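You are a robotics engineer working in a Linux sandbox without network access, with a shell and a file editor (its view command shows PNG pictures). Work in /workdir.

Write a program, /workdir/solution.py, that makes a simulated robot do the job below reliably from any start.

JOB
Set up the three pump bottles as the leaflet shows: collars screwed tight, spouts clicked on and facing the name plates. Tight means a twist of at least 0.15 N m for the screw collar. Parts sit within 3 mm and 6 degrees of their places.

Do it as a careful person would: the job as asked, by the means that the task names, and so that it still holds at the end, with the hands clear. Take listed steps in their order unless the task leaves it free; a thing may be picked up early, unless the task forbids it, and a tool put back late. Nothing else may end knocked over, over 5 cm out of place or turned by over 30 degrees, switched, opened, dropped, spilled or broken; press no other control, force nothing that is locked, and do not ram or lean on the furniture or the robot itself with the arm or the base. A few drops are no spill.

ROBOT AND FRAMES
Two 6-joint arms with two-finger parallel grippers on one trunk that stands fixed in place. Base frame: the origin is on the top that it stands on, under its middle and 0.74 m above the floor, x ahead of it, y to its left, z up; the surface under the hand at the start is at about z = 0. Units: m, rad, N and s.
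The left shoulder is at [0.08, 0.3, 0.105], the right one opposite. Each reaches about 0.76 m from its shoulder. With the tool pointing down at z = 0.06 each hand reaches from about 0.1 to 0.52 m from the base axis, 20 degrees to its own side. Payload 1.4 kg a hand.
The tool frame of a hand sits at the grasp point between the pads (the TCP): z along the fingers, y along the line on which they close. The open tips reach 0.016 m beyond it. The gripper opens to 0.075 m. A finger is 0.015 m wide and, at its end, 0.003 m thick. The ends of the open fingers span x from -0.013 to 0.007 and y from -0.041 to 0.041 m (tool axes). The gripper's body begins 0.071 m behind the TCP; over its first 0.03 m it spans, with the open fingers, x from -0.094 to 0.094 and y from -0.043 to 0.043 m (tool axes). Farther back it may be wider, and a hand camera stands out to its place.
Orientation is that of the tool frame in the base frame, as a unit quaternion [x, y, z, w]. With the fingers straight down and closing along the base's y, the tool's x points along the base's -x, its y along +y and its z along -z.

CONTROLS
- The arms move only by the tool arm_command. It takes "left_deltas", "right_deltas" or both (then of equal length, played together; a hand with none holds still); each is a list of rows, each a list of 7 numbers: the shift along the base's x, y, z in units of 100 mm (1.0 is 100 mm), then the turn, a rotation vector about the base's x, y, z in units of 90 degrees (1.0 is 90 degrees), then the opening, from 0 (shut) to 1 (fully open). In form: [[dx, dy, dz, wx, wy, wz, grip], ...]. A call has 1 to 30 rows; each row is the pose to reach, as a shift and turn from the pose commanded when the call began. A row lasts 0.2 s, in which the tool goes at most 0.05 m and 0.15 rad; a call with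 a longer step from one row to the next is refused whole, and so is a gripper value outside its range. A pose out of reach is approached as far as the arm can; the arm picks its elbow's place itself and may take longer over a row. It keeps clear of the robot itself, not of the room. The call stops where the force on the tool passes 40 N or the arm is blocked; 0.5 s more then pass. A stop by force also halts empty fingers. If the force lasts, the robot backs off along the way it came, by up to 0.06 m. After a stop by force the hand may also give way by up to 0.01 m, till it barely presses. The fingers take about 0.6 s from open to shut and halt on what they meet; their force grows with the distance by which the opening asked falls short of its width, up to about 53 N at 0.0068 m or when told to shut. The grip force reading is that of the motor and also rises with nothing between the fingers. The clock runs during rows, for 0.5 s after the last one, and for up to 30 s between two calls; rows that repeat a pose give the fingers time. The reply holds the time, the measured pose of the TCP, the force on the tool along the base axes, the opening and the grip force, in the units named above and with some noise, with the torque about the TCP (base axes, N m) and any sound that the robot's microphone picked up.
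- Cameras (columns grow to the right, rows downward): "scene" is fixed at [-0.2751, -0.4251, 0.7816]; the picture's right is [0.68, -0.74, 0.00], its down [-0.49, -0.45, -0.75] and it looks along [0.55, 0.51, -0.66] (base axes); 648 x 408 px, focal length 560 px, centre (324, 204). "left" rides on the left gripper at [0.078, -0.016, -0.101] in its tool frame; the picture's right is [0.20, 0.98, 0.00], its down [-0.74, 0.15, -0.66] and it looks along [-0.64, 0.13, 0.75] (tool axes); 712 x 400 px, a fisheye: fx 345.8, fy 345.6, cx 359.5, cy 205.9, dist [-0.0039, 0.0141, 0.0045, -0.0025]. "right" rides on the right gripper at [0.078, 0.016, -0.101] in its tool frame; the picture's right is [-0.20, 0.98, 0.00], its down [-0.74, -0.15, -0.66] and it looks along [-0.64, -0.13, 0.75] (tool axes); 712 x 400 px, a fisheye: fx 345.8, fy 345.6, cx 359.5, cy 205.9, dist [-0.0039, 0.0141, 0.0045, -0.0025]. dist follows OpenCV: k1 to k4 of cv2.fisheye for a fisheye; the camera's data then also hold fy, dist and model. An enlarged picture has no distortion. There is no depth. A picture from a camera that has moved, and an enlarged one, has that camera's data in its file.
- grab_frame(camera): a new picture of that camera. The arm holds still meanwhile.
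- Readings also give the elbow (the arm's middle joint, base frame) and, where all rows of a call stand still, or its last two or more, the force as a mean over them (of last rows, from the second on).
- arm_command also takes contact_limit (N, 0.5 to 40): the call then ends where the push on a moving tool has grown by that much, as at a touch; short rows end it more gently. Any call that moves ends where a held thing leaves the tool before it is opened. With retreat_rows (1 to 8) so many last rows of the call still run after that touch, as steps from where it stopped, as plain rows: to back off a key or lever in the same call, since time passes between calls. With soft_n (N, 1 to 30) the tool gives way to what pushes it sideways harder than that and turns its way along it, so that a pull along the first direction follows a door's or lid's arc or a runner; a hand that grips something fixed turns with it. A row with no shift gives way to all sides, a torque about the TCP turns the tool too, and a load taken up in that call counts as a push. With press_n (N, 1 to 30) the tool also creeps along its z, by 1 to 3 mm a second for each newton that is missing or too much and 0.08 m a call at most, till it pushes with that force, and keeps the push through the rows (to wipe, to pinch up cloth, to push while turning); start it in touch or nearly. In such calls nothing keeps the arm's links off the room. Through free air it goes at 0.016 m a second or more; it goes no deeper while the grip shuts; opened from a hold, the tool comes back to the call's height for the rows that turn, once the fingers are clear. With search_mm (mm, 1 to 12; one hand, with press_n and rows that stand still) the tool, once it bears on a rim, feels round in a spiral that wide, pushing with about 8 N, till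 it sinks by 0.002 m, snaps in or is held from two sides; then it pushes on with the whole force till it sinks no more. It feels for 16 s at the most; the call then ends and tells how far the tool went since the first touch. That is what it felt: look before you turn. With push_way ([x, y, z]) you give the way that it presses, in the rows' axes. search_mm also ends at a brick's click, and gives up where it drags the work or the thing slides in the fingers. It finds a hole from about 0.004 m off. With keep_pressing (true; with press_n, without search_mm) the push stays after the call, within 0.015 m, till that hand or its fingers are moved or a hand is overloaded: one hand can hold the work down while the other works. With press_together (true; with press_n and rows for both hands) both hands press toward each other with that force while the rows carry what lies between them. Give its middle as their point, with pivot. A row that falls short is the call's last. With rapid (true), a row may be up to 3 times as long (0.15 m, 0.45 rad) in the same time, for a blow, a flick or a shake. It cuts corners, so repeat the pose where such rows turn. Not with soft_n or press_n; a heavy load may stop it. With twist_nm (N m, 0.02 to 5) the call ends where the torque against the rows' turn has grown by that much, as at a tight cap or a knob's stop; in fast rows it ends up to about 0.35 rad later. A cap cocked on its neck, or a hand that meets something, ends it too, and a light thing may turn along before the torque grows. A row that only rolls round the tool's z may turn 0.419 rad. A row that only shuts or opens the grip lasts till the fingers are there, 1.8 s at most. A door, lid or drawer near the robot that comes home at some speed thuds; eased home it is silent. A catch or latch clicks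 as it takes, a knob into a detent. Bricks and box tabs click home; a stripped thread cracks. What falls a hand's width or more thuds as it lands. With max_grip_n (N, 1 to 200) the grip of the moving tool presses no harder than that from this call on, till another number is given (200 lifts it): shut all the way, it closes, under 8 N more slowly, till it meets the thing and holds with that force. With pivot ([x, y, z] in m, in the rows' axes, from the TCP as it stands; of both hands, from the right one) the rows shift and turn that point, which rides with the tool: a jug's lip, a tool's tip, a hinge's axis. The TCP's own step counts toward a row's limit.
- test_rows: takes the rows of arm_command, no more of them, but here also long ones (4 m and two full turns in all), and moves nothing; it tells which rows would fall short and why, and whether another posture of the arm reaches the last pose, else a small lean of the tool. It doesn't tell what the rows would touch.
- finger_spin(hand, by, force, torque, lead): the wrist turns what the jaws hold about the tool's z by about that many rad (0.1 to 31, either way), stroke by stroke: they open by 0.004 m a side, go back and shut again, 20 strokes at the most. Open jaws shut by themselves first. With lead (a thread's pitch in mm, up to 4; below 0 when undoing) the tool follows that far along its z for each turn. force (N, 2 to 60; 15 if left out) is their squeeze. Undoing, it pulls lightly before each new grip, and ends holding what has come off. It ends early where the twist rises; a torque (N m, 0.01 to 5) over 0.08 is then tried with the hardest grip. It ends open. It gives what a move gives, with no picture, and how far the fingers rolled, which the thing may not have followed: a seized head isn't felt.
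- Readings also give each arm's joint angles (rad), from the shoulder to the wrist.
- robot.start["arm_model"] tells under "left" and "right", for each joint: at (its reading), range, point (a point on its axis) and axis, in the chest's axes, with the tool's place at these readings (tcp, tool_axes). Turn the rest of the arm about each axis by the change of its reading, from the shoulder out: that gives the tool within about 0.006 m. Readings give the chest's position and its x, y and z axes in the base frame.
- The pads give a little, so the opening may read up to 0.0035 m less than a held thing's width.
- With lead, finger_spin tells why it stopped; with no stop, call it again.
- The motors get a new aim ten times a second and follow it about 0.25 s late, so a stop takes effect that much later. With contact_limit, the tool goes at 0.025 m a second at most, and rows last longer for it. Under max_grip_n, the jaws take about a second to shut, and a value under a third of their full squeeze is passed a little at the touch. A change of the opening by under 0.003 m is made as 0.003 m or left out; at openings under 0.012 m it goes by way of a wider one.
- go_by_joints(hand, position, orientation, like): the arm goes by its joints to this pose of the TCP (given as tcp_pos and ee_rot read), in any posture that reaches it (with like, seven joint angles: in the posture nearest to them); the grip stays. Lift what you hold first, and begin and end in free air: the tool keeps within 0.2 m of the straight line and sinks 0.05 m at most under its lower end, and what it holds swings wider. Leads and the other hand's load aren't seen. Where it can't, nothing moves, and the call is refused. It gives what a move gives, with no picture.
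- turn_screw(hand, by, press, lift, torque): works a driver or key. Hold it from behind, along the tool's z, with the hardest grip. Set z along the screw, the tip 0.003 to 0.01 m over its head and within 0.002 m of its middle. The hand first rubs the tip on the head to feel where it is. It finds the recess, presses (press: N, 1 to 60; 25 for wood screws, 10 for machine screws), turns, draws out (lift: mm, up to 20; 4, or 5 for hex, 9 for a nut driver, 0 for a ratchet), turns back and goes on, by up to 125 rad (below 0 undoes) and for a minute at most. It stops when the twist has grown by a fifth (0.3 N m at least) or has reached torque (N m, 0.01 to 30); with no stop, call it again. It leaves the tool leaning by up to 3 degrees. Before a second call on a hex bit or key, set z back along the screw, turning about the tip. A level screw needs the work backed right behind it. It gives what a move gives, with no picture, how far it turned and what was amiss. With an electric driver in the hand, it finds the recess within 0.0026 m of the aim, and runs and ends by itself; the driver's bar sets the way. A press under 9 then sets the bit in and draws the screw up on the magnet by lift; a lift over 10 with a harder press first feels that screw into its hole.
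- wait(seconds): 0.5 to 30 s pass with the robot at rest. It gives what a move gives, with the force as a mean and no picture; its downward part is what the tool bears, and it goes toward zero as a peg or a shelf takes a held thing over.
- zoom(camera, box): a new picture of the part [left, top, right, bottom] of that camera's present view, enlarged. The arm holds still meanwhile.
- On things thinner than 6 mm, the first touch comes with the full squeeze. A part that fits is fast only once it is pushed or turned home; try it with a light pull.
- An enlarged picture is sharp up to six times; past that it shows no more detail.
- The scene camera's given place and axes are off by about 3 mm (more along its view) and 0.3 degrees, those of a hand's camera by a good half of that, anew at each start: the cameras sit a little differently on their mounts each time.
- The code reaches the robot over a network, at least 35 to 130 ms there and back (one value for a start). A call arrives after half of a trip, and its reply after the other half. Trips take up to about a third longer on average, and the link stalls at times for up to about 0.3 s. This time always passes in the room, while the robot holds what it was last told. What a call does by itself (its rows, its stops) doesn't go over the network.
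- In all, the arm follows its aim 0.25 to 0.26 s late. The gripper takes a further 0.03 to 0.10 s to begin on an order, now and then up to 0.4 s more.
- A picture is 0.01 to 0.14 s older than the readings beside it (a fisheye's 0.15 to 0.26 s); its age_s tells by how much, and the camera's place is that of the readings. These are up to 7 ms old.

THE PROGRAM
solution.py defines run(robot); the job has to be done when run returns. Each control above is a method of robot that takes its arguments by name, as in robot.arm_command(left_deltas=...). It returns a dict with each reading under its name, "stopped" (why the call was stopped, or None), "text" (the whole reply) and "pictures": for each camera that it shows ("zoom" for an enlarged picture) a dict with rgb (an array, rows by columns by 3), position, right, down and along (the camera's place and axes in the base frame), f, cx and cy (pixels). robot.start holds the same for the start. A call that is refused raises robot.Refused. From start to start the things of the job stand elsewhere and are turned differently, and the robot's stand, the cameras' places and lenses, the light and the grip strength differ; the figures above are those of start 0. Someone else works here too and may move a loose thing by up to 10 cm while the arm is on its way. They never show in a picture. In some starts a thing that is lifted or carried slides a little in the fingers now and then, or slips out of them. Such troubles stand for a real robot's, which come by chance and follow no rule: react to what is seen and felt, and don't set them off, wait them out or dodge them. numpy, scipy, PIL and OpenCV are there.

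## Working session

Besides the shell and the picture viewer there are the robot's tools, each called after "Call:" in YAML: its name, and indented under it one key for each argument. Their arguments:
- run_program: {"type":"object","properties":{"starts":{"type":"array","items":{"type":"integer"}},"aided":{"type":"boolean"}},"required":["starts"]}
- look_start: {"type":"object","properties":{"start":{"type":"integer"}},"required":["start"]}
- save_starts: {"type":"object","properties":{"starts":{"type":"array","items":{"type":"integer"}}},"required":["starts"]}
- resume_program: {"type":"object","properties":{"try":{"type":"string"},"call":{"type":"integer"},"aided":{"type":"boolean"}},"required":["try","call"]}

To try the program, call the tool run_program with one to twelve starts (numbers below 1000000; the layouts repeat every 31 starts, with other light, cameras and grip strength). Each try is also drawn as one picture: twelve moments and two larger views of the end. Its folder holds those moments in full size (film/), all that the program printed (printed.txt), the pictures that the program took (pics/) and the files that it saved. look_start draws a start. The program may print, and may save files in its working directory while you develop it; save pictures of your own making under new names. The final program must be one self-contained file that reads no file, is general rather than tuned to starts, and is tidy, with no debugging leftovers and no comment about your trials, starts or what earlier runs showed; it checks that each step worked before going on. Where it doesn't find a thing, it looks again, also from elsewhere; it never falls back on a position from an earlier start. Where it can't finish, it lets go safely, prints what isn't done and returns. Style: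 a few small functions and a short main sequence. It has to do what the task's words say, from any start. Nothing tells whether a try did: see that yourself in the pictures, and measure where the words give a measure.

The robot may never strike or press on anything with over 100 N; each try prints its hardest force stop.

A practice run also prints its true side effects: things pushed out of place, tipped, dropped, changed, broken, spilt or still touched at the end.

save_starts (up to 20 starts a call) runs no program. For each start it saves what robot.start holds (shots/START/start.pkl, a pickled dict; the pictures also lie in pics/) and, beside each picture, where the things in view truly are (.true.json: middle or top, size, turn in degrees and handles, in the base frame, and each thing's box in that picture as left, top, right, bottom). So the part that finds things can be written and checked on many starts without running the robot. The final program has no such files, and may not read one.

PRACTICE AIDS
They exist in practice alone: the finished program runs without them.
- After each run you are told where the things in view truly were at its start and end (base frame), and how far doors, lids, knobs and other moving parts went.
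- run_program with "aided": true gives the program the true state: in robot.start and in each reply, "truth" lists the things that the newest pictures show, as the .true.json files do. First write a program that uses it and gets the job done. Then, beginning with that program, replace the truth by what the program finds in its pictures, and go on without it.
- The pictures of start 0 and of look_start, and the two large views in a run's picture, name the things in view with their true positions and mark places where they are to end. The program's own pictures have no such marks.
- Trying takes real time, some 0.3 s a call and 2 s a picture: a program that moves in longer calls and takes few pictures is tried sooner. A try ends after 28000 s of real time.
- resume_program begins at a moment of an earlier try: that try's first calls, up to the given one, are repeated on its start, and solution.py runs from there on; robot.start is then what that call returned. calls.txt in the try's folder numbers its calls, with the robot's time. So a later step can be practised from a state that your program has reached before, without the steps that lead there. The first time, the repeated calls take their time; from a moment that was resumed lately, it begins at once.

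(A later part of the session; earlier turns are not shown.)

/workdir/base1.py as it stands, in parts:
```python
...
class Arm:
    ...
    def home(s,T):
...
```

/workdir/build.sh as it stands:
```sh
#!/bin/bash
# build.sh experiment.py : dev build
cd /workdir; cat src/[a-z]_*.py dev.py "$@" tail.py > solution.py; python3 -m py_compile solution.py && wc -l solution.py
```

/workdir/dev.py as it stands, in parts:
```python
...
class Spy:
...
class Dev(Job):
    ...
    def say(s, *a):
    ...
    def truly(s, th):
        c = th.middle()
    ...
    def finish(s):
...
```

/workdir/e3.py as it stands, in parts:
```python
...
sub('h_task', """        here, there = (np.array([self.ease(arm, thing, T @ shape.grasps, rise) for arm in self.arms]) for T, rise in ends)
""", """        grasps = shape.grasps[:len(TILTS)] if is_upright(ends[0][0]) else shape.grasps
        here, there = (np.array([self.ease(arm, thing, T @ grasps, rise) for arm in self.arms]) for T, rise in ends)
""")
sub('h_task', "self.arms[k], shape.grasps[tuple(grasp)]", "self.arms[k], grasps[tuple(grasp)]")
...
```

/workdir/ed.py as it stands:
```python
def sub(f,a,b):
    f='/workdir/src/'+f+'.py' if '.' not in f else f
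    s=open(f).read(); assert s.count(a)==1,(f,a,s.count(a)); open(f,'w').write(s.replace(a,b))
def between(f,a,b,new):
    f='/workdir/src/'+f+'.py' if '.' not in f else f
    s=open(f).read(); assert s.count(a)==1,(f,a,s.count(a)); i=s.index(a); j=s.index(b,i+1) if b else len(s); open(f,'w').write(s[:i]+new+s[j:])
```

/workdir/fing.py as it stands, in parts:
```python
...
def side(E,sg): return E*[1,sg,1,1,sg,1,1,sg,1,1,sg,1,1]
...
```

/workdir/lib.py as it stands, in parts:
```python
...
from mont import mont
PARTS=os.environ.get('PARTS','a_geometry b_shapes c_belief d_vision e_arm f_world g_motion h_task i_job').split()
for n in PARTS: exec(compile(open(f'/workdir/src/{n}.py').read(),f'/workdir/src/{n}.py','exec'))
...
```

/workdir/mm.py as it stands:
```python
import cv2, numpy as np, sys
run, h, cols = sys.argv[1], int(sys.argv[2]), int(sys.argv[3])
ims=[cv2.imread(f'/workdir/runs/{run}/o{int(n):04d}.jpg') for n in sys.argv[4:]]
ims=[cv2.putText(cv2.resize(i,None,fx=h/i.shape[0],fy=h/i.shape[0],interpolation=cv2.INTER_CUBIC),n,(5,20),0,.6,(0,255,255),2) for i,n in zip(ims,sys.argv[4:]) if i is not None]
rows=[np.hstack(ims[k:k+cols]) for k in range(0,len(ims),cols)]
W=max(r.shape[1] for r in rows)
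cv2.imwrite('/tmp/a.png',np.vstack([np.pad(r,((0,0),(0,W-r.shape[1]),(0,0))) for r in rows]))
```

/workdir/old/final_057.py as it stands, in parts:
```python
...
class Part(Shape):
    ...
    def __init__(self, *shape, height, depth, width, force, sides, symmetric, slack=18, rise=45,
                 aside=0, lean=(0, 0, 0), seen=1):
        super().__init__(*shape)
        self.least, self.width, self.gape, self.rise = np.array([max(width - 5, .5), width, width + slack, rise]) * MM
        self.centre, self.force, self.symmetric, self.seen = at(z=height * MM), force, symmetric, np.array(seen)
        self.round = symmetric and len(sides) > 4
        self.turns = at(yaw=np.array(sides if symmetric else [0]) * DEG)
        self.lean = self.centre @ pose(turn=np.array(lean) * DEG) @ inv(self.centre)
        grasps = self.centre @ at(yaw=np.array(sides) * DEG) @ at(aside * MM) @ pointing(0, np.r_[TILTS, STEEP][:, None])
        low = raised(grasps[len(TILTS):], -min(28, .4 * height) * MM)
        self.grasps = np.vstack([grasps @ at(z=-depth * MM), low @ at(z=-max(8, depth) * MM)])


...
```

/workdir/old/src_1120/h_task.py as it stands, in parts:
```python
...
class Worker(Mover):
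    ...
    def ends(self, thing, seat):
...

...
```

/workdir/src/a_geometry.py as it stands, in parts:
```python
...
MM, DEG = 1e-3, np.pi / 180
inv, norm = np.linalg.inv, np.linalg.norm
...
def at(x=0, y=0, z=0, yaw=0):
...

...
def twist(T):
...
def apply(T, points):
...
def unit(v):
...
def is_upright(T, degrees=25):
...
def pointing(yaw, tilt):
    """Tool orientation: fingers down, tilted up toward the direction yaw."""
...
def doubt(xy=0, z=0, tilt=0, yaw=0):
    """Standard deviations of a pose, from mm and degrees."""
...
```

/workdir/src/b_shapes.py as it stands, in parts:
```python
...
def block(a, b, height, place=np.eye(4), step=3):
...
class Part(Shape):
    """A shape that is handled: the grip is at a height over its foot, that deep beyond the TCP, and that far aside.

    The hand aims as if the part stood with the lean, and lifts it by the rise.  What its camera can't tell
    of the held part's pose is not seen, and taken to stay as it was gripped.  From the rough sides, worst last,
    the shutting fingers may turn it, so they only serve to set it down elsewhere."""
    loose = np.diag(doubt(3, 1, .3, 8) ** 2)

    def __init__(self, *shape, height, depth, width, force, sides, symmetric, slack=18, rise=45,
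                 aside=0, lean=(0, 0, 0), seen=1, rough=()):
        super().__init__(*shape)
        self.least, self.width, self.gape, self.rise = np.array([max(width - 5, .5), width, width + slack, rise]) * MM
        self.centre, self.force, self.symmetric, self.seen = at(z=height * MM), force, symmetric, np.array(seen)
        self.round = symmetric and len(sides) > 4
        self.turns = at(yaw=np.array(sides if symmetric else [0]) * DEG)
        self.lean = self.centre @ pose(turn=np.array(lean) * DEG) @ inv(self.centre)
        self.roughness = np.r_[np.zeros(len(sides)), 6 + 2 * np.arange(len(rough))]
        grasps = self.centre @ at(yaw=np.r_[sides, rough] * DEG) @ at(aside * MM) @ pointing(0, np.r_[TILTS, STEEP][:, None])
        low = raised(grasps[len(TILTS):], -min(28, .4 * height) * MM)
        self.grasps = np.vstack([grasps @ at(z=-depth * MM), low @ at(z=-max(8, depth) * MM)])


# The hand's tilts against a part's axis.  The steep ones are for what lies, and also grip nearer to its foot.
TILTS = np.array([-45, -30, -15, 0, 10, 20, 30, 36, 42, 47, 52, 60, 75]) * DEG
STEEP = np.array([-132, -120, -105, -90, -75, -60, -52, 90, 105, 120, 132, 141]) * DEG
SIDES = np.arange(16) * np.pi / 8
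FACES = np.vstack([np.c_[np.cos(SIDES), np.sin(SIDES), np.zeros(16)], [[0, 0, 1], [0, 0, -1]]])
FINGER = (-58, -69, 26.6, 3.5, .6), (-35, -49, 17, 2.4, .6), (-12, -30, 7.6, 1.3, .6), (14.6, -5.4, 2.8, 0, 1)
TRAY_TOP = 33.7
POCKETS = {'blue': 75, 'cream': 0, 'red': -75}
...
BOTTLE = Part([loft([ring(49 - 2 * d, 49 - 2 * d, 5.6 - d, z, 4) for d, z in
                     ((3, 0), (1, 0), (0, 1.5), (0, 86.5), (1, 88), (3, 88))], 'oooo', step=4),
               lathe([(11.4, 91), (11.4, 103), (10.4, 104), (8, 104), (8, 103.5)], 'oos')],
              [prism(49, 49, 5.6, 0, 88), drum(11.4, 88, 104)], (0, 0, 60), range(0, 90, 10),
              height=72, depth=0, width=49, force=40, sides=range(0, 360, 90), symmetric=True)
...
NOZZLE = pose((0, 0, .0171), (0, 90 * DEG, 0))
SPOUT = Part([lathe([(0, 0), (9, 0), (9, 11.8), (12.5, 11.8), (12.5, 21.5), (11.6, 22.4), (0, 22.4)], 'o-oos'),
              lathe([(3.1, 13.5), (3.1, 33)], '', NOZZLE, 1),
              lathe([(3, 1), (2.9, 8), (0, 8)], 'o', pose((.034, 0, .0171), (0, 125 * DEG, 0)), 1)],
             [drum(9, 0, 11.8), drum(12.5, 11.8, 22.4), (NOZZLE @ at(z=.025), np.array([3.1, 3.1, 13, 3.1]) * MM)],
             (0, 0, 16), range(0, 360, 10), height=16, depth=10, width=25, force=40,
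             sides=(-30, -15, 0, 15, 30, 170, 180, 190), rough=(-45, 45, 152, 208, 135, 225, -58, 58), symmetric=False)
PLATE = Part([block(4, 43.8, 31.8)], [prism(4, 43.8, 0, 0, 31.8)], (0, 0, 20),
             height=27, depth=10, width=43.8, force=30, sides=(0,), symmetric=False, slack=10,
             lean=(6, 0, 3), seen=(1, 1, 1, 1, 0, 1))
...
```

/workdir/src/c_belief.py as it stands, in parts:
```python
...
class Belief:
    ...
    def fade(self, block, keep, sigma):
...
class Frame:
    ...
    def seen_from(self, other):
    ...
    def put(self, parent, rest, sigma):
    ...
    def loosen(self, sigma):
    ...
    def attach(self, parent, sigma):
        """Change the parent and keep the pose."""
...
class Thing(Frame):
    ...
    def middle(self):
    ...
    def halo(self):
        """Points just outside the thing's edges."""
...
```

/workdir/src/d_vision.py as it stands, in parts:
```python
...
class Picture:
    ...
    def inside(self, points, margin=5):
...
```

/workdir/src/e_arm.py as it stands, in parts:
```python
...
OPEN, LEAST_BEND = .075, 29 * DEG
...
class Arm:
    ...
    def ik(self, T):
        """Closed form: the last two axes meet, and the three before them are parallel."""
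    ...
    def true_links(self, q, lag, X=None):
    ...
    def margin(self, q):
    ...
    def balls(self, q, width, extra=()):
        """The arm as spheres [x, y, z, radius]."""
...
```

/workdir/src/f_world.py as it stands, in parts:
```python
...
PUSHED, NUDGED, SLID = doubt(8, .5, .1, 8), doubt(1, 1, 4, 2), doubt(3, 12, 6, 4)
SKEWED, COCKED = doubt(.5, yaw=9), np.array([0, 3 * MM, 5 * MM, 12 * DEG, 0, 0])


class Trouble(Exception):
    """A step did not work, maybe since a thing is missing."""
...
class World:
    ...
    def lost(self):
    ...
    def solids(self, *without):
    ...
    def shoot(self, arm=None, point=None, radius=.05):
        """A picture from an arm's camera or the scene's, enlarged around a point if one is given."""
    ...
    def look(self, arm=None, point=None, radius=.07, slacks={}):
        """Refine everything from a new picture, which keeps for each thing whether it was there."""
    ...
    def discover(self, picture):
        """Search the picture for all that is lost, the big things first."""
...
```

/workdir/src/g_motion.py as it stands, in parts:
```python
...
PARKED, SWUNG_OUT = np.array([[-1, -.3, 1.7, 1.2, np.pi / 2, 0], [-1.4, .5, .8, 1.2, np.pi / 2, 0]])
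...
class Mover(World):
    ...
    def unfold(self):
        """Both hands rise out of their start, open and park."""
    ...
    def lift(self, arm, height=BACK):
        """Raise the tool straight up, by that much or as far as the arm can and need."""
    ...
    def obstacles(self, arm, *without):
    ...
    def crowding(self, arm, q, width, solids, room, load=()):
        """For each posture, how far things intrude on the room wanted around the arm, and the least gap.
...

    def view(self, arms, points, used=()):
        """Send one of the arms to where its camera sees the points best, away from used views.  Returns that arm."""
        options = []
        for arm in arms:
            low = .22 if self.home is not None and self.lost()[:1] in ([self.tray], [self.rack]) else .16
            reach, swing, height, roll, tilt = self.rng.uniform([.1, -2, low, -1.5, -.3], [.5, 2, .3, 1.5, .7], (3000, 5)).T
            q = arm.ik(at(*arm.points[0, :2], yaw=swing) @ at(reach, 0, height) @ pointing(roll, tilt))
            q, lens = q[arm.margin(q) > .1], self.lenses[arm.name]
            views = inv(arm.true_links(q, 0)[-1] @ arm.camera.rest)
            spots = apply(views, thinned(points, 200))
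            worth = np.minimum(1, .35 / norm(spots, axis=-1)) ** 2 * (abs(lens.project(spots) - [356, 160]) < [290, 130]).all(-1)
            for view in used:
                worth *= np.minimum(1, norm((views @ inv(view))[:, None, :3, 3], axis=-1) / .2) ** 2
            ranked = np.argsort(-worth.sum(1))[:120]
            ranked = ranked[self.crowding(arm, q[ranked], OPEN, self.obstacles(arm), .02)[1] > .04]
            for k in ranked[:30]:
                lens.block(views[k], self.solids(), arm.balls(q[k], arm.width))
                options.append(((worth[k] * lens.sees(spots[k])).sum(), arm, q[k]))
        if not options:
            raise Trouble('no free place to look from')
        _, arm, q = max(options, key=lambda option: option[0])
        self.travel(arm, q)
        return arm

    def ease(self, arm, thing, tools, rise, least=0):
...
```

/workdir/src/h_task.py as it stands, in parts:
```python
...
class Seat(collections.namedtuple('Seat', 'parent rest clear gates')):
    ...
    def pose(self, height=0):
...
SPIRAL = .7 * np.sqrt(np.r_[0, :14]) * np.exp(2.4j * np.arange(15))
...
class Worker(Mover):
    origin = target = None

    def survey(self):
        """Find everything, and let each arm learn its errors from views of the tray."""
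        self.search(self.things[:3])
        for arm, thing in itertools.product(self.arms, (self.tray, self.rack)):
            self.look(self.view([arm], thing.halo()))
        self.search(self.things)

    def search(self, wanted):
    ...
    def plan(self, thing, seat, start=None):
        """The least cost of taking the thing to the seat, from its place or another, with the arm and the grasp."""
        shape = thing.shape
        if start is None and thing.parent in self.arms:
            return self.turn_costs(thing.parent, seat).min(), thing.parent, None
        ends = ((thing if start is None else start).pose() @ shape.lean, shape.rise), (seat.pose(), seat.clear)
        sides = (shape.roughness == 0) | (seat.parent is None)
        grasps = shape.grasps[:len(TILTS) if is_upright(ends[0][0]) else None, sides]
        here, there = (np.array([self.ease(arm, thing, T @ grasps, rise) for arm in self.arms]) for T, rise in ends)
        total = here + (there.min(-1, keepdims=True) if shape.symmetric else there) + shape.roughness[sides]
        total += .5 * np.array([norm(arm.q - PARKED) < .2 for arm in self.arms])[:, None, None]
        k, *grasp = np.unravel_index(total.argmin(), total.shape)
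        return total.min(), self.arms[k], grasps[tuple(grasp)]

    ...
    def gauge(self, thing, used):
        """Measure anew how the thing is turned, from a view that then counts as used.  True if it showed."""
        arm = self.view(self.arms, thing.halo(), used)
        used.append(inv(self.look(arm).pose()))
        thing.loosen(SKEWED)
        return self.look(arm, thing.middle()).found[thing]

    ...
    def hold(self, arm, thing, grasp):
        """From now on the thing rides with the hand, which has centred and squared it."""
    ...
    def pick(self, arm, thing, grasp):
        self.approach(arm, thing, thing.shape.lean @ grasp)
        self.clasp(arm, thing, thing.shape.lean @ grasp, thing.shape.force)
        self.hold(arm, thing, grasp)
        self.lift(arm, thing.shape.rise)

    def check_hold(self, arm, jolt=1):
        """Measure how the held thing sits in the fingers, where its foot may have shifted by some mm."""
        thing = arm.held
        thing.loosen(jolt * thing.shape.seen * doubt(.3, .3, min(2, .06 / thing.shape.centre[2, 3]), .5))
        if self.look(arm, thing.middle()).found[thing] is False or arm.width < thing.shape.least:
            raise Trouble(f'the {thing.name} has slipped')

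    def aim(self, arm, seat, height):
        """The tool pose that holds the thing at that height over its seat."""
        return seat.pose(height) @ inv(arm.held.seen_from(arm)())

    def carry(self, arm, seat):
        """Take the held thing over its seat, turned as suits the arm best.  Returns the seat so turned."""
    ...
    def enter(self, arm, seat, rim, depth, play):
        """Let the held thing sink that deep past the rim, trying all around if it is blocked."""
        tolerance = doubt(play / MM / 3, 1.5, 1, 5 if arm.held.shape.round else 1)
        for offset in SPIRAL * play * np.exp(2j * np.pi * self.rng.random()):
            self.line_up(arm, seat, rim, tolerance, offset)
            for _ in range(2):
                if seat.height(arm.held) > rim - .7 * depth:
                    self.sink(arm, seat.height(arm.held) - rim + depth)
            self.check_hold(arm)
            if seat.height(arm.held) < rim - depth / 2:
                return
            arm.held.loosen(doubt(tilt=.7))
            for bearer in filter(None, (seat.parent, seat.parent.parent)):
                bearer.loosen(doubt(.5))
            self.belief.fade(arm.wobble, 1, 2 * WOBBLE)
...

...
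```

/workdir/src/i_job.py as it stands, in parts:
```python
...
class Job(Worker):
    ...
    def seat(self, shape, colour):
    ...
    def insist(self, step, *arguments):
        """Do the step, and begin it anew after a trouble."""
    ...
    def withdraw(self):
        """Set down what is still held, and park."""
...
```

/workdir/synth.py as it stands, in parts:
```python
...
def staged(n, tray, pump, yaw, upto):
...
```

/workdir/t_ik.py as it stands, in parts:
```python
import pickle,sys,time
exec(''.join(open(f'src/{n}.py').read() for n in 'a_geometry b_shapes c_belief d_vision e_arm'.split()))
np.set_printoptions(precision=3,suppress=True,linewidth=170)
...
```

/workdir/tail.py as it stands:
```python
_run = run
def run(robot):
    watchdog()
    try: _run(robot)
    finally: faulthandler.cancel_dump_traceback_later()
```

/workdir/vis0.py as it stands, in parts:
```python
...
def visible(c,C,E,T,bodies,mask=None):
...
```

```bash
cd /workdir && python3 - <<'PY'
from ed import *
# spout grasps
sub('b_shapes', '''  From the rough sides, worst last,
    the shutting fingers may turn it, so they only serve to set it down elsewhere."""''', '''  A rough grasp turns the part
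    as the fingers shut, so it only serves to set it down elsewhere."""''')
sub('b_shapes', ''', seen=1, rough=()):''', ''', seen=1):''')
sub('b_shapes', '''        self.roughness = np.r_[np.zeros(len(sides)), 6 + 2 * np.arange(len(rough))]
        grasps = self.centre @ at(yaw=np.r_[sides, rough] * DEG) @ at''', '''        grasps = self.centre @ at(yaw=np.array(sides) * DEG) @ at''')
sub('b_shapes', '''low @ at(z=-max(8, depth) * MM)])
''', '''low @ at(z=-max(8, depth) * MM)])
        self.roughness = np.zeros(self.grasps.shape[:2])


def nozzle_push(grasps):
    """How far (mm) the fingers may push a spout's nozzle aside at each grasp."""
    x, y, z = np.moveaxis(apply(inv(grasps) @ NOZZLE, np.arange(14, 42)[:, None] * [0, 0, MM]), -1, 0) / MM
    beside = (np.interp(z, *np.transpose(FINGER)[:2]) - 5 < x) & (x < 12) & (z < 19)
    return (beside * (abs(y) - 9.5)).max(-1).clip(0)
''')
sub('b_shapes', '''sides=(-30, -15, 0, 15, 30, 170, 180, 190), rough=(-45, 45, 152, 208, 135, 225, -58, 58), symmetric=False)''',
 '''sides=(-58, -45, -30, -13, 0, 13, 30, 45, 58, 135, 152, 167, 180, 193, 208, 225), symmetric=False)
SPOUT.roughness = nozzle_push(SPOUT.grasps)''')
sub('h_task', '''        sides = (shape.roughness == 0) | (seat.parent is None)
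        grasps = shape.grasps[:len(TILTS) if is_upright(ends[0][0]) else None, sides]
''', '''        grasps = shape.grasps[:len(TILTS)] if is_upright(ends[0][0]) else shape.grasps
        rough = shape.roughness[:len(grasps)]
''')
sub('h_task', '''if shape.symmetric else there) + shape.roughness[sides]
''', '''if shape.symmetric else there)
        total += np.where(rough, np.inf if seat.parent else 5 + rough, 0)
''')
# views
sub('g_motion', '''    def view(self, arms, points, used=()):
        """Send one of the arms to where its camera sees the points best, away from used views.  Returns that arm."""
        options = []
        for arm in arms:
            low = .22 if self.home is not None and self.lost()[:1] in ([self.tray], [self.rack]) else .16
            reach, swing, height, roll, tilt = self.rng.uniform([.1, -2, low, -1.5, -.3], [.5, 2, .3, 1.5, .7], (3000, 5)).T
            q = arm.ik(at(*arm.points[0, :2], yaw=swing) @ at(reach, 0, height) @ pointing(roll, tilt))
            q, lens = q[arm.margin(q) > .1], self.lenses[arm.name]
''', '''    def postures(self, arm):
        """Many random postures with the hand well over the table."""
        low = .22 if self.home is not None and self.lost()[:1] in ([self.tray], [self.rack]) else .16
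        reach, swing, height, roll, tilt = self.rng.uniform([.1, -2, low, -1.5, -.3], [.5, 2, .3, 1.5, .7], (3000, 5)).T
        q = arm.ik(at(*arm.points[0, :2], yaw=swing) @ at(reach, 0, height) @ pointing(roll, tilt))
        return q[arm.margin(q) > .1]

    def shortlist(self, arm, q, worth):
        """The numbers of the worthiest postures that leave room all around the arm."""
        ranked = np.argsort(-worth)[:120]
        return ranked[self.crowding(arm, q[ranked], OPEN, self.obstacles(arm), .02)[1] > .04][:30]

    def take_best(self, options):
        """Of the options (merit, arm, posture), go to the best.  Returns its arm."""
        if not options:
            raise Trouble('no free place for a look')
        _, arm, q = max(options, key=lambda option: option[0])
        self.travel(arm, q)
        return arm

    def show(self, arm):
        """Take the held thing to where the scene camera sees it from the side."""
        q, lens, view, options = self.postures(arm), self.lenses['scene'], inv(self.scene.pose()), []
        places = view @ arm.true_links(q, 0)[-1] @ arm.held.seen_from(arm)()
        eyes, other = unit(inv(places)[:, :3, 3]), self.arms[arm is self.arms[0]].balls(PARKED, OPEN)
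        worth = abs(eyes[:, 0]) * eyes[:, 1] ** 4 * lens.inside(places[:, :3, 3], 30)
        for k in self.shortlist(arm, q, worth):
            lens.block(view, self.solids(arm.held), np.vstack([arm.balls(q[k], arm.width), other]))
            options.append((worth[k] * lens.visible(arm.held.shape, places[k])[1] ** 3, arm, q[k]))
        self.take_best(options)

    def view(self, arms, points, used=(), from_above=False):
        """Send one of the arms to where its camera sees the points best, away from used views.  Returns that arm."""
        options = []
        for arm in arms:
            q, lens = self.postures(arm), self.lenses[arm.name]
''')
sub('g_motion', '''            ranked = np.argsort(-worth.sum(1))[:120]
            ranked = ranked[self.crowding(arm, q[ranked], OPEN, self.obstacles(arm), .02)[1] > .04]
            for k in ranked[:30]:
''', '''            if from_above:
                worth *= -(unit(spots) * views[:, None, :3, 2]).sum(-1)
            for k in self.shortlist(arm, q, worth.sum(1)):
''')
sub('g_motion', '''        if not options:
            raise Trouble('no free place to look from')
        _, arm, q = max(options, key=lambda option: option[0])
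        self.travel(arm, q)
        return arm
''', '''        return self.take_best(options)
''')
sub('h_task', '''self.view(self.arms, thing.halo(), used)
        used.append''', '''self.view(self.arms, thing.halo(), used, from_above=True)
        used.append''')
# plates
sub('h_task', '''    origin = target = None
''', '''    origin = target = patience = None
''')
sub('h_task', '''        self.hold(arm, thing, grasp)
        self.lift(arm, thing.shape.rise)
''', '''        self.hold(arm, thing, grasp)
        self.patience = 2 if thing.shape is PLATE else len(SPIRAL)
        self.lift(arm, thing.shape.rise)

    def check_pitch(self, arm):
        """A plate held by its edges can swing between the fingers, which only a view from the side tells."""
        plate, self.patience = arm.held, 5
        self.show(arm)
        self.look(arm)
        plate.loosen(SWUNG)
        self.look(None, plate.middle(), .04)
        plate.attach(arm, doubt(2, 2, 2, 2))
        self.belief.fade(plate.block, PLATE.seen, doubt(tilt=.1))
        self.check_hold(arm)
''')
sub('h_task', 'for offset in SPIRAL * play', 'for offset in SPIRAL[:self.patience] * play')
sub('f_world', '''12 * DEG, 0, 0])
''', '''12 * DEG, 0, 0])
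SWUNG = np.array([2 * MM, 0, 2 * MM, DEG, 12 * DEG, 3 * DEG])
''')
sub('i_job', '''                self.lift(arm, thing.shape.rise)
''', '''                self.lift(arm, thing.shape.rise)
                if thing.shape is PLATE:
                    self.check_pitch(arm)
''')
sub('b_shapes', 'width=43.8, force=30', 'width=43.8, force=45')
PY
cat > x29.py <<'PY'


def run(robot):
    job = Dev(Spy(robot))
    try:
        job.discover(job.shoot()); job.unfold(); job.insist(job.survey)
        extra = []
        for y in POCKETS.values():
            T = job.tray.pose() @ at(.014, y * MM, .138, np.pi)
            extra += [(T @ p, z) for p, z in SPOUT.solids] + [(T @ at(z=-.13) @ p, z) for p, z in BOTTLE.solids]
        obs = job.obstacles; job.obstacles = lambda *w: obs(*w) + extra
        offs = [13, -12, 10] if job.home[1, 3] > -.1 else [-13, 12, -10]
        pick, check = job.pick, job.check_pitch
        def bad(arm, thing, g):
            d = offs.pop(0) if offs and thing.parent is job.rack and not getattr(thing, 'done', 0) else 0
            thing.done = 1
            R = PLATE.centre @ pose(turn=(0, d * DEG, 0)) @ inv(PLATE.centre)
            pick(arm, thing, R @ g if d > 0 else g); thing.rest = thing.rest @ R; job.say('OFFSET', d)
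        def logged(arm):
            H = arm.held.seen_from(arm)(); check(arm)
            job.say('PITCH', twist(inv(H) @ arm.held.seen_from(arm)()), 'est tilt', round(np.arccos(arm.held.pose()[2, 2]) / DEG), job.truly(arm.held))
        job.pick, job.check_pitch = bad, logged
        for _ in range(3): job.insist(job.install, job.plates)
        job.withdraw()
    except Exception:
        traceback.print_exc(file=sys.stdout)
    job.finish()
    print('-' + ' ' * 3000 + '-')
PY
cat > s33.py <<'PY'
from synth import *
print(SPOUT.roughness[:13].round().astype(int))
for n, tray in (23, .06), (24, -.04), (28, -.14), (13, -.34):
    w = staged(n, (.34, tray), (.397, tray + .26), -12, 4)
    for a in w.arms: a.q = a.command = PARKED
    def travel(arm, q): arm.q = arm.command = q
    w.travel = travel
    for t in w.spouts:
        a = w.view(w.arms, t.halo(), [], True); e = (inv(t.pose()) @ a.camera.pose())[:3, 3]; print(n, a.name, e, round(np.arcsin(unit(e)[2]) / DEG), end='; '); a.q = PARKED
    print(w.scene.pose()[:3, 3])
    for a in w.arms:
        p = w.plates[0]; a.held = p; a.width = .043; p.put(a, inv(PLATE.grasps[9, 0]), doubt(.1)); t0 = time.time(); w.show(a)
        lens = w.lenses['scene']; lens.block(inv(w.scene.pose()), w.solids(p), np.vstack([b.balls(b.q, b.width) for b in w.arms]))
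        T = inv(w.scene.pose()) @ p.pose(); print('  show', a.name, p.pose()[:3, 3], inv(T)[:3, 3], lens.visible(PLATE, T)[1].round(2), round(time.time() - t0, 1)); a.q = PARKED; a.held = None
PY
timeout 200 python3 s33.py; ./build.sh x29.py
```

```text
[[25 19 11  0  0  0 11 19 25  4  0  0  0  0  0  4]
 [25 19 11  0  0  0 11 19 25  3  0  0  0  0  0  3]
 [25 12  3  0  0  0  3 12 25  3  0  0  0  0  0  3]
 [15  6  0  0  0  0  0  6 15  2  0  0  0  0  0  2]
 [12  4  0  0  0  0  0  4 12  3  0  0  0  0  0  3]
 [ 9  3  0  0  0  0  0  3  9  3  0  0  0  0  0  3]
 [ 8  2  0  0  0  0  0  2  8  5  0  0  0  0  0  5]
 [ 9  3  0  0  0  0  0  3  9  6  0  0  0  0  0  6]
 [11  3  0  0  0  0  0  3 11  7  0  0  0  0  0  7]
 [12  3  0  0  0  0  0  3 12  9  0  0  0  0  0  9]
 [10  3  0  0  0  0  0  3 10 11  1  0  0  0  1 11]
 [ 7  1  0  0  0  0  0  1  7 16  4  0  0  0  4 16]
 [ 6  0  0  0  0  0  0  0  6 19 10  0  0  0 10 19]]
23 left [ 0.12 -0.1   0.15] 42; 23 left [ 0.19 -0.04  0.15] 39; 23 left [ 0.1  -0.09  0.15] 47; [-0.09 -0.49  0.79]
  show left [0.31 0.43 0.14] [-0.77 -0.86  0.34] 0.59 0.2
  show right [ 0.38 -0.28  0.14] [-0.64 -0.4   0.35] 0.67 0.2
24 right [0.07 0.15 0.14] 41; 24 left [ 0.11 -0.08  0.14] 46; 24 right [0.1  0.12 0.16] 47; [-0.08  0.11  0.99]
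  show left [0.5  0.28 0.15] [-0.68 -0.45  0.63] 0.42 0.2
  show right [ 0.4  -0.55  0.15] [-0.78  0.63  0.59] 0.47 0.2
28 right [0.06 0.13 0.15] 45; 28 right [ 0.17 -0.1   0.16] 40; 28 right [0.14 0.11 0.16] 43; [-0.19  0.46  0.87]
  show left [ 0.14 -0.    0.17] [-0.68 -0.43  0.42] 0.65 0.2
  show right [ 0.17 -0.42  0.13] [-0.79  0.85  0.32] 0.62 0.2
13 right [ 0.1  -0.12  0.15] 43; 13 right [ 0.1  -0.09  0.12] 42; 13 right [0.16 0.04 0.14] 41; [-0.01 -0.1   1.12]
  show left [0.23 0.31 0.14] [-0.66 -0.48  0.73] 0.38 0.2
  show right [ 0.43 -0.15  0.15] [-0.66  0.39  0.75] 0.37 0.2
2001 solution.py
```

Call:
run_program:
  starts: [193,199,197,209]
  aided: true

```text
start 193: the program ran to its end; ended at 504 s after 280 calls; force stops 0; side effects: none; picture: runs/060_start193/film.png
truly, at the start (base frame, m): blue square bottle middle [0.175, -0.174, 0.052], turned 12.0 degrees; white pump middle [0.42, 0.214, 0.072], turned 93.0 degrees; blue name plate middle [0.361, 0.139, 0.024], turned -87.0 degrees; cream square bottle middle [0.451, -0.023, 0.052], turned 163.0 degrees; white pump middle [0.358, 0.211, 0.072], turned 93.0 degrees; cream name plate middle [0.299, 0.136, 0.024], turned -87.0 degrees; red square bottle middle [0.289, -0.33, 0.052], turned 94.0 degrees; white pump middle [0.296, 0.208, 0.072], turned 93.0 degrees; red name plate middle [0.423, 0.142, 0.024], turned -87.0 degrees; screw collar middle [0.131, -0.015, 0.008], turned 103.0 degrees; pump spout middle [0.158, 0.184, 0.011], turned 120.0 degrees; screw collar middle [0.127, 0.062, 0.008], turned -85.0 degrees; pump spout middle [0.235, -0.08, 0.011], turned 124.0 degrees; screw collar middle [0.487, 0.118, 0.008], turned -75.0 degrees; pump spout middle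 [0.352, -0.238, 0.011], turned 23.0 degrees; medium hair roller middle [0.363, 0.311, 0.031], turned 90.0 degrees
truly, at the end (base frame, m): blue square bottle middle [0.175, -0.174, 0.052], turned 12.0 degrees; white pump middle [0.42, 0.213, 0.072], turned 93.0 degrees; blue name plate middle [0.304, 0.035, 0.038], turned -90.0 degrees; cream square bottle middle [0.451, -0.023, 0.052], turned 163.0 degrees; white pump middle [0.358, 0.211, 0.072], turned 93.0 degrees; cream name plate middle [0.303, -0.04, 0.038], turned -89.0 degrees; red square bottle middle [0.289, -0.33, 0.052], turned 94.0 degrees; white pump middle [0.296, 0.208, 0.072], turned 93.0 degrees; red name plate middle [0.303, -0.114, 0.038], turned -89.0 degrees; screw collar middle [0.131, -0.015, 0.008], turned 103.0 degrees; pump spout middle [0.158, 0.184, 0.011], turned 120.0 degrees; screw collar middle [0.127, 0.062, 0.008], turned -85.0 degrees; pump spout middle [0.235, -0.08, 0.011], turned 124.0 degrees; screw collar middle [0.487, 0.118, 0.008], turned -75.0 degrees; pump spout middle [0.352, -0.238, 0.011], turned 23.0 degrees; toy duck middle [0.21, -0.52, 0.021], turned -60.0 degrees
                                                                                                                                                                                                                                                                                                                                                                                                                                                                                                                                                                                                                                                                                                                                                                                                                                                                                                                                                                                                                                                                                                                                                                                                                                                   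                                                                                                                                                                                                                                                                                                                                                                                                                                                                                                                                                                                                                                                                                                                                                                                                                                                                                                                                                                                                                                                                                                                                                                                                                                                                                                                                               -

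start 199: the program ran to its end; ended at 436 s after 250 calls; force stops 0; side effects: none; picture: runs/060_start199/film.png
truly, at the start (base frame, m): blue square bottle middle [0.279, -0.657, 0.052], turned -161.0 degrees; white pump middle [0.44, -0.083, 0.072], turned 95.0 degrees; blue name plate middle [0.384, -0.16, 0.024], turned -85.0 degrees; cream square bottle middle [0.464, -0.401, 0.052], turned -121.0 degrees; white pump middle [0.378, -0.088, 0.072], turned 95.0 degrees; cream name plate middle [0.322, -0.165, 0.024], turned -85.0 degrees; red square bottle middle [0.411, -0.573, 0.052], turned -171.0 degrees; white pump middle [0.316, -0.093, 0.072], turned 95.0 degrees; red name plate middle [0.446, -0.155, 0.024], turned -85.0 degrees; screw collar middle [0.184, -0.128, 0.008], turned -103.0 degrees; pump spout middle [0.141, -0.471, 0.011], turned 76.0 degrees; screw collar middle [0.114, -0.192, 0.008], turned 32.0 degrees; pump spout middle [0.133, -0.012, 0.011], turned -99.0 degrees; screw collar middle [0.469, -0.326, 0.008], turned -105.0 degrees; pump spout middle [0.154, -0.294, 0.011], turned -99.0 degrees; roller heater middle [0.335, 0.33, 0.045], turned -90.0 degrees
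truly, at the end (base frame, m): blue square bottle middle [0.279, -0.657, 0.052], turned -161.0 degrees; white pump middle [0.44, -0.083, 0.072], turned 94.0 degrees; blue name plate middle [0.301, -0.266, 0.038], turned -89.0 degrees; cream square bottle middle [0.464, -0.401, 0.052], turned -121.0 degrees; white pump middle [0.378, -0.088, 0.072], turned 94.0 degrees; cream name plate middle [0.304, -0.34, 0.038], turned -89.0 degrees; red square bottle middle [0.411, -0.573, 0.052], turned -171.0 degrees; white pump middle [0.316, -0.093, 0.072], turned 94.0 degrees; red name plate middle [0.305, -0.416, 0.038], turned -90.0 degrees; screw collar middle [0.184, -0.128, 0.008], turned -103.0 degrees; pump spout middle [0.141, -0.471, 0.011], turned 76.0 degrees; screw collar middle [0.114, -0.192, 0.008], turned 32.0 degrees; pump spout middle [0.133, -0.012, 0.011], turned -99.0 degrees; screw collar middle [0.469, -0.326, 0.008], turned -105.0 degrees; pump spout middle [0.154, -0.294, 0.011], turned -99.0 degrees; clear lid middle [0.35, 0.58, 0.049], turned 0.0 degrees
                                                                                                                                                                                                                                                                                                                                                                                                                                                                                                                                                                                                                                                                                                                                                                                                                                                                                                                                                                                                                                                                                                                                                                                                                                                                                                                                                         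                                                                                                                                                                                                                                                                                                                                                                                                                                                                                                                                                                                                                                                                                                                                                                                                                                                                                                                                                                                                                                                                                                                                                                                                                                         -

start 197: the program ran to its end; ended at 1105 s after 430 calls; force stops 0; side effects: none; picture: runs/060_start197/film.png
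truly, at the start (base frame, m): blue square bottle middle [0.444, -0.386, 0.052], turned 35.0 degrees; white pump middle [0.46, 0.137, 0.072], turned 104.0 degrees; blue name plate middle [0.418, 0.052, 0.024], turned -76.0 degrees; cream square bottle middle [0.291, -0.318, 0.052], turned 149.0 degrees; white pump middle [0.4, 0.122, 0.072], turned 104.0 degrees; cream name plate middle [0.358, 0.037, 0.024], turned -76.0 degrees; red square bottle middle [0.121, -0.133, 0.052], turned -1.0 degrees; white pump middle [0.34, 0.106, 0.072], turned 104.0 degrees; red name plate middle [0.478, 0.067, 0.024], turned -76.0 degrees; screw collar middle [0.182, 0.157, 0.008], turned 5.0 degrees; pump spout middle [0.162, -0.326, 0.011], turned -112.0 degrees; screw collar middle [0.21, -0.019, 0.008], turned 174.0 degrees; pump spout middle [0.365, -0.4, 0.011], turned 26.0 degrees; screw collar middle [0.204, 0.053, 0.008], turned -148.0 degrees; pump spout middle [0.467, -0.191, 0.011], turned -95.0 degrees; small hair roller middle [0.363, 0.278, 0.031], turned 90.0 degrees
truly, at the end (base frame, m): blue square bottle middle [0.444, -0.386, 0.052], turned 35.0 degrees; white pump middle [0.461, 0.137, 0.072], turned 105.0 degrees; blue name plate middle [0.303, -0.066, 0.038], turned -88.0 degrees; cream square bottle middle [0.291, -0.318, 0.052], turned 149.0 degrees; white pump middle [0.401, 0.122, 0.072], turned 105.0 degrees; cream name plate middle [0.36, 0.031, 0.034], turned -71.0 degrees; red square bottle middle [0.121, -0.133, 0.052], turned -1.0 degrees; white pump middle [0.341, 0.107, 0.072], turned 105.0 degrees; red name plate middle [0.303, -0.214, 0.038], turned -90.0 degrees; pump spout middle [0.162, -0.326, 0.011], turned -112.0 degrees; screw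 collar middle [0.21, -0.019, 0.008], turned 174.0 degrees; pump spout middle [0.365, -0.4, 0.011], turned 26.0 degrees; pump spout middle [0.467, -0.191, 0.011], turned -95.0 degrees; toy duck middle [0.21, -0.62, 0.021], turned -60.0 degrees; orange bath cup middle [0.125, -0.625, 0.017], turned 90.0 degrees; bottle caddy middle [0.34, -0.14, 0.017], turned -90.0 degrees
                                                                                                                                                                                                                                                                                                                                                                                                                                                                                                                                                                                                                                                                                                                                                                                                                                                                                                                                                                                                                                                                                                                                                                                                                                                                                                                                                                                                                                                                                                                                                                                                                                                                                                                                                                                                                                                                                                                                                                                                                                                                                                        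                                                                                                                                                                                                                                                                                                                                                                                                                                                                                          -

start 209: the program ran to its end; ended at 1257 s after 477 calls; force stops 0; side effects: none; picture: runs/060_start209/film.png
truly, at the start (base frame, m): blue square bottle middle [0.207, -0.067, 0.052], turned 124.0 degrees; white pump middle [0.458, 0.307, 0.072], turned 78.0 degrees; blue name plate middle [0.382, 0.25, 0.024], turned -102.0 degrees; cream square bottle middle [0.346, -0.205, 0.052], turned 51.0 degrees; white pump middle [0.397, 0.32, 0.072], turned 78.0 degrees; cream name plate middle [0.322, 0.263, 0.024], turned -102.0 degrees; red square bottle middle [0.122, -0.061, 0.052], turned 128.0 degrees; white pump middle [0.337, 0.333, 0.072], turned 78.0 degrees; red name plate middle [0.443, 0.237, 0.024], turned -102.0 degrees; screw collar middle [0.152, 0.192, 0.008], turned 39.0 degrees; pump spout middle [0.252, 0.112, 0.011], turned 9.0 degrees; screw collar middle [0.444, 0.126, 0.008], turned 28.0 degrees; pump spout middle [0.287, -0.094, 0.011], turned 75.0 degrees; screw collar middle [0.133, 0.076, 0.008], turned 53.0 degrees; pump spout middle [0.443, 0.037, 0.011], turned -79.0 degrees; drying rack middle [0.388, 0.279, 0.049], turned 78.0 degrees
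truly, at the end (base frame, m): blue square bottle middle [0.207, -0.067, 0.052], turned 124.0 degrees; white pump middle [0.458, 0.307, 0.072], turned 78.0 degrees; blue name plate middle [0.302, 0.135, 0.038], turned -90.0 degrees; cream square bottle middle [0.346, -0.205, 0.052], turned 51.0 degrees; white pump middle [0.397, 0.32, 0.072], turned 78.0 degrees; cream name plate middle [0.304, 0.06, 0.038], turned -89.0 degrees; red square bottle middle [0.122, -0.061, 0.052], turned 128.0 degrees; white pump middle [0.337, 0.333, 0.072], turned 78.0 degrees; red name plate middle [0.314, 0.264, 0.02], turned -100.0 degrees; screw collar middle [0.152, 0.192, 0.008], turned 39.0 degrees; pump spout middle [0.252, 0.112, 0.011], turned 9.0 degrees; screw collar middle [0.444, 0.126, 0.008], turned 28.0 degrees; pump spout middle [0.287, -0.094, 0.011], turned 75.0 degrees; screw collar middle [0.133, 0.076, 0.008], turned 53.0 degrees; pump spout middle [0.443, 0.037, 0.011], turned -79.0 degrees; large hair roller middle [0.235, 0.545, 0.031], turned 90.0 degrees
                                                                                                                                                                                                                                                                                                                                                                                                                                                                                                                                                                                                                                                                                                                                                                                                                                                                                                                                                                                                                                                                                                                                                                                                                                                                                                                                                                   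                                                                                                                                                                                                                                                                                                                                                                                                                                                                                                                                                                                                                                                                                                                                                                                                                                                                                                                                                                                                                                                                                                                                                                                                                               -
```

```bash
cd /workdir; for d in runs/060_*; do echo $d; grep 'OFFSET\|PITCH\|Trouble\|lined\|Error\|FINAL.*plate' $d/printed.txt | sed 's/ est \[.*//; s/lined \[[^]]*\] \[[^]]*\]/lined/' | cut -c1-150; done
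```

```text
runs/060_start193
  30   71.3 OFFSET 13
  39   85.0   lined | TRUE [297. -40.  54.] foot 38 yaw -89 tilt 12
  52  104.6   lined | TRUE [303. -40.  54.] foot 38 yaw -90 tilt 13
Trouble: the name plate does not go in
  62  122.8 PITCH [  2.3  -0.4   1.3  -0.5 -14.   -3.7] est tilt 29 | TRUE [ 333. -517.  148.] foot 131 yaw -91 tilt 29
  76  150.0   lined | TRUE [298. 136.  38.] foot 22 yaw -87 tilt 1
  99  187.2 OFFSET 0
 109  201.9   lined | TRUE [303. -39.  54.] foot 38 yaw -89 tilt 1
 129  244.2 OFFSET -12
Trouble: out of reach
 135  253.2 PITCH [-3.4 -0.1  0.3 -0.2 11.9 -1.3] est tilt 26 | TRUE [480. 271. 189.] foot 171 yaw -125 tilt 27
 146  273.5   lined | TRUE [304.  35.  53.] foot 37 yaw -88 tilt 1
 158  290.3   lined | TRUE [304.  35.  54.] foot 38 yaw -88 tilt 1
 167  303.0   lined | TRUE [304.  35.  55.] foot 39 yaw -89 tilt 1
 177  316.6   lined | TRUE [303.  34.  55.] foot 39 yaw -90 tilt 1
 199  359.9 OFFSET 10
 212  382.7   lined | TRUE [ 304. -114.   55.] foot 39 yaw -93 tilt 12
 221  394.4   lined | TRUE [ 302. -113.   54.] foot 37 yaw -93 tilt 11
Trouble: the name plate does not go in
 231  416.0 PITCH [ 1.1  0.3  0.5  0.3 -9.  -0.2] est tilt 11 | TRUE [   0. -448.  138.] foot 119 yaw 129 tilt 10
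 243  441.8   lined | TRUE [298. 136.  37.] foot 21 yaw -85 tilt 1
 258  467.4 OFFSET 0
 268  483.2   lined | TRUE [ 304. -114.   52.] foot 36 yaw -91 tilt 1
FINAL blue name plate [304.  35.  38.] foot 22 yaw -90 tilt 0
FINAL cream name plate [303. -40.  38.] foot 22 yaw -89 tilt 0
FINAL red name plate [ 303. -114.   38.] foot 22 yaw -89 tilt 0
runs/060_start197
  47  111.2 OFFSET -13
Trouble: out of reach
  54  127.7 PITCH [-0.5 -0.1  0.5 -0.6  5.4 -3.5] est tilt 26 | TRUE [ -22. -541.  148.] foot 130 yaw 133 tilt 26
  68  154.8   lined | TRUE [303. -65.  54.] foot 37 yaw -89 tilt 1
  98  208.8 OFFSET 12
Trouble: out of reach
 105  225.2 PITCH [-1.2  0.8 -2.5 -0.2  0.5 -0.6] est tilt 19 | TRUE [ -17. -600.  130.] foot 111 yaw 127 tilt 20
 115  247.6   lined | TRUE [418.  52.  39.] foot 23 yaw -76 tilt 1
 135  278.8 OFFSET 0
 148  298.8   lined | TRUE [ 300. -216.   54.] foot 37 yaw -92 tilt 6
 159  313.1   lined | TRUE [ 301. -214.   53.] foot 37 yaw -92 tilt 6
Trouble: the name plate is not where it was
Trouble: found no name plate
Trouble: found no name plate
Trouble: found no name plate
Trouble: found no name plate
Trouble: found no name plate
Trouble: found no name plate
Trouble: found no name plate
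    raise Trouble(f'found no {self.lost()[0].name}')
<run_path>.Trouble: found no name plate
FINAL blue name plate [303. -66.  38.] foot 22 yaw -88 tilt 0
FINAL cream name plate [360.  31.  34.] foot 8 yaw -71 tilt 64
FINAL red name plate [ 303. -214.   38.] foot 22 yaw -90 tilt 0
runs/060_start199
  49  108.8 OFFSET -13
  60  125.5   lined | TRUE [ 304. -341.   54.] foot 38 yaw -89 tilt 0
  79  162.9 OFFSET 12
  90  179.3   lined | TRUE [ 304. -265.   54.] foot 37 yaw -90 tilt 11
  99  191.6   lined | TRUE [ 304. -265.   55.] foot 39 yaw -91 tilt 12
Trouble: the name plate does not go in
 109  212.7 PITCH [ 2.1  0.1  2.2  0.4 -5.3 -0.3] est tilt 12 | TRUE [457. -65. 199.] foot 182 yaw -87 tilt 6
 123  236.9   lined | TRUE [ 303. -265.   53.] foot 37 yaw -90 tilt 6
 147  280.3 OFFSET -10
Trouble: out of reach
 154  288.8 PITCH [-0.1  0.4 -0.1 -0.6  1.1 -2.1] est tilt 11 | TRUE [ 447. -123.  203.] foot 185 yaw -81 tilt 18
 163  302.6   lined | TRUE [ 324. -164.   38.] foot 21 yaw -87 tilt 8
 185  336.2 OFFSET 0
 194  351.0   lined | TRUE [ 304. -416.   53.] foot 37 yaw -90 tilt 6
Trouble: the name plate leans
 216  388.7 OFFSET 0
 228  403.4   lined | TRUE [ 305. -416.   53.] foot 36 yaw -90 tilt 1
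 238  416.1   lined | TRUE [ 306. -415.   53.] foot 37 yaw -89 tilt 1
FINAL blue name plate [ 301. -266.   38.] foot 22 yaw -89 tilt 7
FINAL cream name plate [ 304. -340.   38.] foot 22 yaw -89 tilt 0
FINAL red name plate [ 305. -416.   38.] foot 22 yaw -90 tilt 0
runs/060_start209
  52  109.3 OFFSET 13
  61  122.8   lined | TRUE [300.  60.  55.] foot 38 yaw -90 tilt 14
  91  173.0 OFFSET -12
 115  209.7   lined | TRUE [303. 135.  48.] foot 29 yaw -88 tilt 7
 124  221.8   lined | TRUE [305. 134.  53.] foot 37 yaw -90 tilt 5
Trouble: the name plate does not go in
 133  238.8 PITCH [ 0.5 -0.1  0.5 -0.2 -6.4 -0.3] est tilt 34 | TRUE [218. 533. 152.] foot 138 yaw -85 tilt 34
 143  255.8   lined | TRUE [304. 134.  53.] foot 37 yaw -90 tilt 1
 163  293.7 OFFSET 10
 173  307.0   lined | TRUE [326. 262.  38.] foot 22 yaw -101 tilt 11
Trouble: the name plate is not where it was
Trouble: found no name plate
Trouble: found no name plate
Trouble: found no name plate
Trouble: found no name plate
Trouble: found no name plate
Trouble: found no name plate
Trouble: found no name plate
    raise Trouble(f'found no {self.lost()[0].name}')
<run_path>.Trouble: found no name plate
FINAL blue name plate [302. 135.  38.] foot 22 yaw -90 tilt 1
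FINAL cream name plate [304.  60.  38.] foot 22 yaw -89 tilt 0
FINAL red name plate [314. 264.  20.] foot 18 yaw -100 tilt 90
```

```bash
cd /workdir && awk '$1>=148 && $1<=180' runs/060_start197/printed.txt | cut -c1-150; echo; awk '$1>=173 && $1<=190' runs/060_start209/printed.txt | cut -c1-150; python3 mm.py 060_start197 240 6 $(ls runs/060_start197 | grep -o 'o01[567][0-9]' | tr -d o | awk '$1>=150 && $1<=176{print $1+0}'); cp /tmp/a.png /tmp/b.png; python3 mm.py 060_start209 240 6 $(ls runs/060_start209 | grep -o 'o01[78][0-9]' | tr -d o | awk '$1>=173 && $1<=186{print $1+0}')
```

```text
 148   look r z [ 0.2 -0.2 -0.1  0.   0.   0.1] fi100 fi94 tr65 bo98 bo92 na95
 148  298.8   lined [0. 0.] [0.9 0.5 3.4 1.2 0.6 0.4] | TRUE [ 300. -216.   54.] foot 37 yaw -92 tilt 6 est [ 301. -215.]
 151   look r z [-0.  -0.2 -0.1  0.  -0.   0. ] fi99 fi92 tr17! bo67 bo42! na100
 153   look s z  tr97 na80
 154   look r z [ 0.2  0.9 -0.1 -0.2  0.1  0. ] fi99 fi96 tr97 bo94 bo82 na98
 157   look r z [ 0.2  0.5  0.3 -0.   0.1  0.1] fi100 fi93 tr89 bo96 bo60 na97
 159   look r z [-0.  -0.4 -0.2  0.1 -0.  -0. ] fi100 fi96 tr86 bo94 bo57 na100
 159  313.1   lined [-0.  0.] [ 0.5  0.4  3.5 -0.5 -0.6  0.7] | TRUE [ 301. -214.   53.] foot 37 yaw -92 tilt 6 est [ 302. -213.]
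 162   look r z [-0.  -0.1  0.1 -0.   0.   0. ] fi98 fi92 tr97 bo98 bo65 na100
 162  318.2   entered [ 0.7  0.2 -4.6 -1.5  1.   0.8] | TRUE [ 302. -214.   46.] foot 29 yaw -92 tilt 5 est [ 303. -213.]
 164   look r z [ 0.3 -0.1 -0.  -0.   0.  -0.1] fi99 fi92 tr97 bo96 bo59 na100
 166   look r z [ 0.   0.1  0.1 -0.   0.  -0. ] fi98 fi93 tr10! bo67 bo38? na100
 168   look r z [ 0.1 -0.  -0.  -0.   0.   0. ] fi99 fi92 tr17! bo65 bo43? na100
 168  326.2   lowered [ 0.3  0.2  1.3 -0.5  0.   0.6] lag [-0.3  1.   1.6  0.3 -0.6  1.3] F [-3.  0.  8.] w 44.3
 172   look r w [-0.6  0.3  0.1  0.  -0.2 -0.1] tr75 fi95 fi82 tr98 ra89 bo88 bo73 pu68 pu52 sp68 na83 na75 na87 ~na76 na87
 172  331.7   SITS name plate [ 1.   0.3 -0.2  0.  -0.2  0.5] | TRUE [ 303. -214.   38.] foot 22 yaw -90 tilt 0 est [ 303. -213.]
 174   look s z  tr97 bo89 na96
 176   look s z  tr97 bo86 na96
 176  342.6   LEAN 0.2 [-0.1  0.6  0.   0.   0.5  0. ] | TRUE [ 303. -214.   38.] foot 22 yaw -90 tilt 0 est [ 302. -213.]
 176  342.6 CHECKPOINT 176
 176  342.6 STEP install
 176  342.6 STOPOVER [356.4  35.1   6.2  -0.1  -0.1  14.7] cost 3.9 inf cpu 0
 176  342.6 PICK name plate [357.  36.   6.] left tilt 20 cpu 97
 179   look l w [ 2.7  1.1  0.5  0.5  0.1 -0.3] tr59 fi88 fi95 tr50 ~tr91 tr91 ra84 ~ra86 ra84 pu50 pu63 sp54 na75 ~na85 na75
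 180   look l z [ 0.3  0.  -0.1 -0.   0.1  0. ] fi100 fi98 tr89 ra75 pu76 na85

 173   look l z [-0.1 -0.3 -0.2  0.   0.   0.1] fi92 fi97 tr100 ra80 pu74 co88 na72 ~na75 na72
 173  307.0   lined [-0.  0.] [ 1.8 -0.   4.1  0.2 -0.2  1.1] | TRUE [326. 262.  38.] foot 22 yaw -101 tilt 11 est [320. 264.]
 176  312.1   SLID name plate [ 5.   0.5 -4.4 -1.9  0.  -1.8] | TRUE [325. 263.  34.] foot 18 yaw -101 tilt 10 est [324. 264.]
 176   look l z [-0.   0.1  0.   0.  -0.   0. ] fi93 fi98 tr100 ra79 pu91 co73 na81 ~na98 na98
 176  312.1   entered [ 5.1  0.2 -4.4 -1.9  1.2 -0.7] | TRUE [325. 263.  34.] foot 18 yaw -101 tilt 10 est [324. 264.]
 178   look l z [ 0.1  0.  -0.   0.   0.  -0. ] fi99 fi96 tr100 ra82 pu94 co97 na98
 180   look l z [-0.   0.   0.1  0.  -0.   0. ] fi99 fi95 tr100 ra77 pu89 co95 na97
 182   look l z [-0.1  0.  -0.   0.  -0.  -0. ] fi99 fi95 tr100 ra80 pu95 co95 na95
 184   look l z [ 0.   0.  -0.1 -0.  -0.   0.1] fi98 fi96 tr100 ra81 pu94 co97 na95
 186   look l z [-0.2  0.  -0.1  0.  -0.  -0. ] fi99 fi96 tr98 ra83 pu94 co93 na95
 186  324.7   lowered [ 5.6  0.4  5.8 -0.4 -1.2  0. ] lag [ 0.8  2.6  3.  -1.6  0.6  1.1] F [ 3.  1. 17.] w 43.9
 190   look l w [-0.  -0.2 -0.2 -0.   0.1 -0.1] tr78 fi89 fi96 tr99 ra87 ~ra87 ra87 pu77 pu37? co89 sp95 sp81 na77 na92 na42! ~na56! na42!
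```

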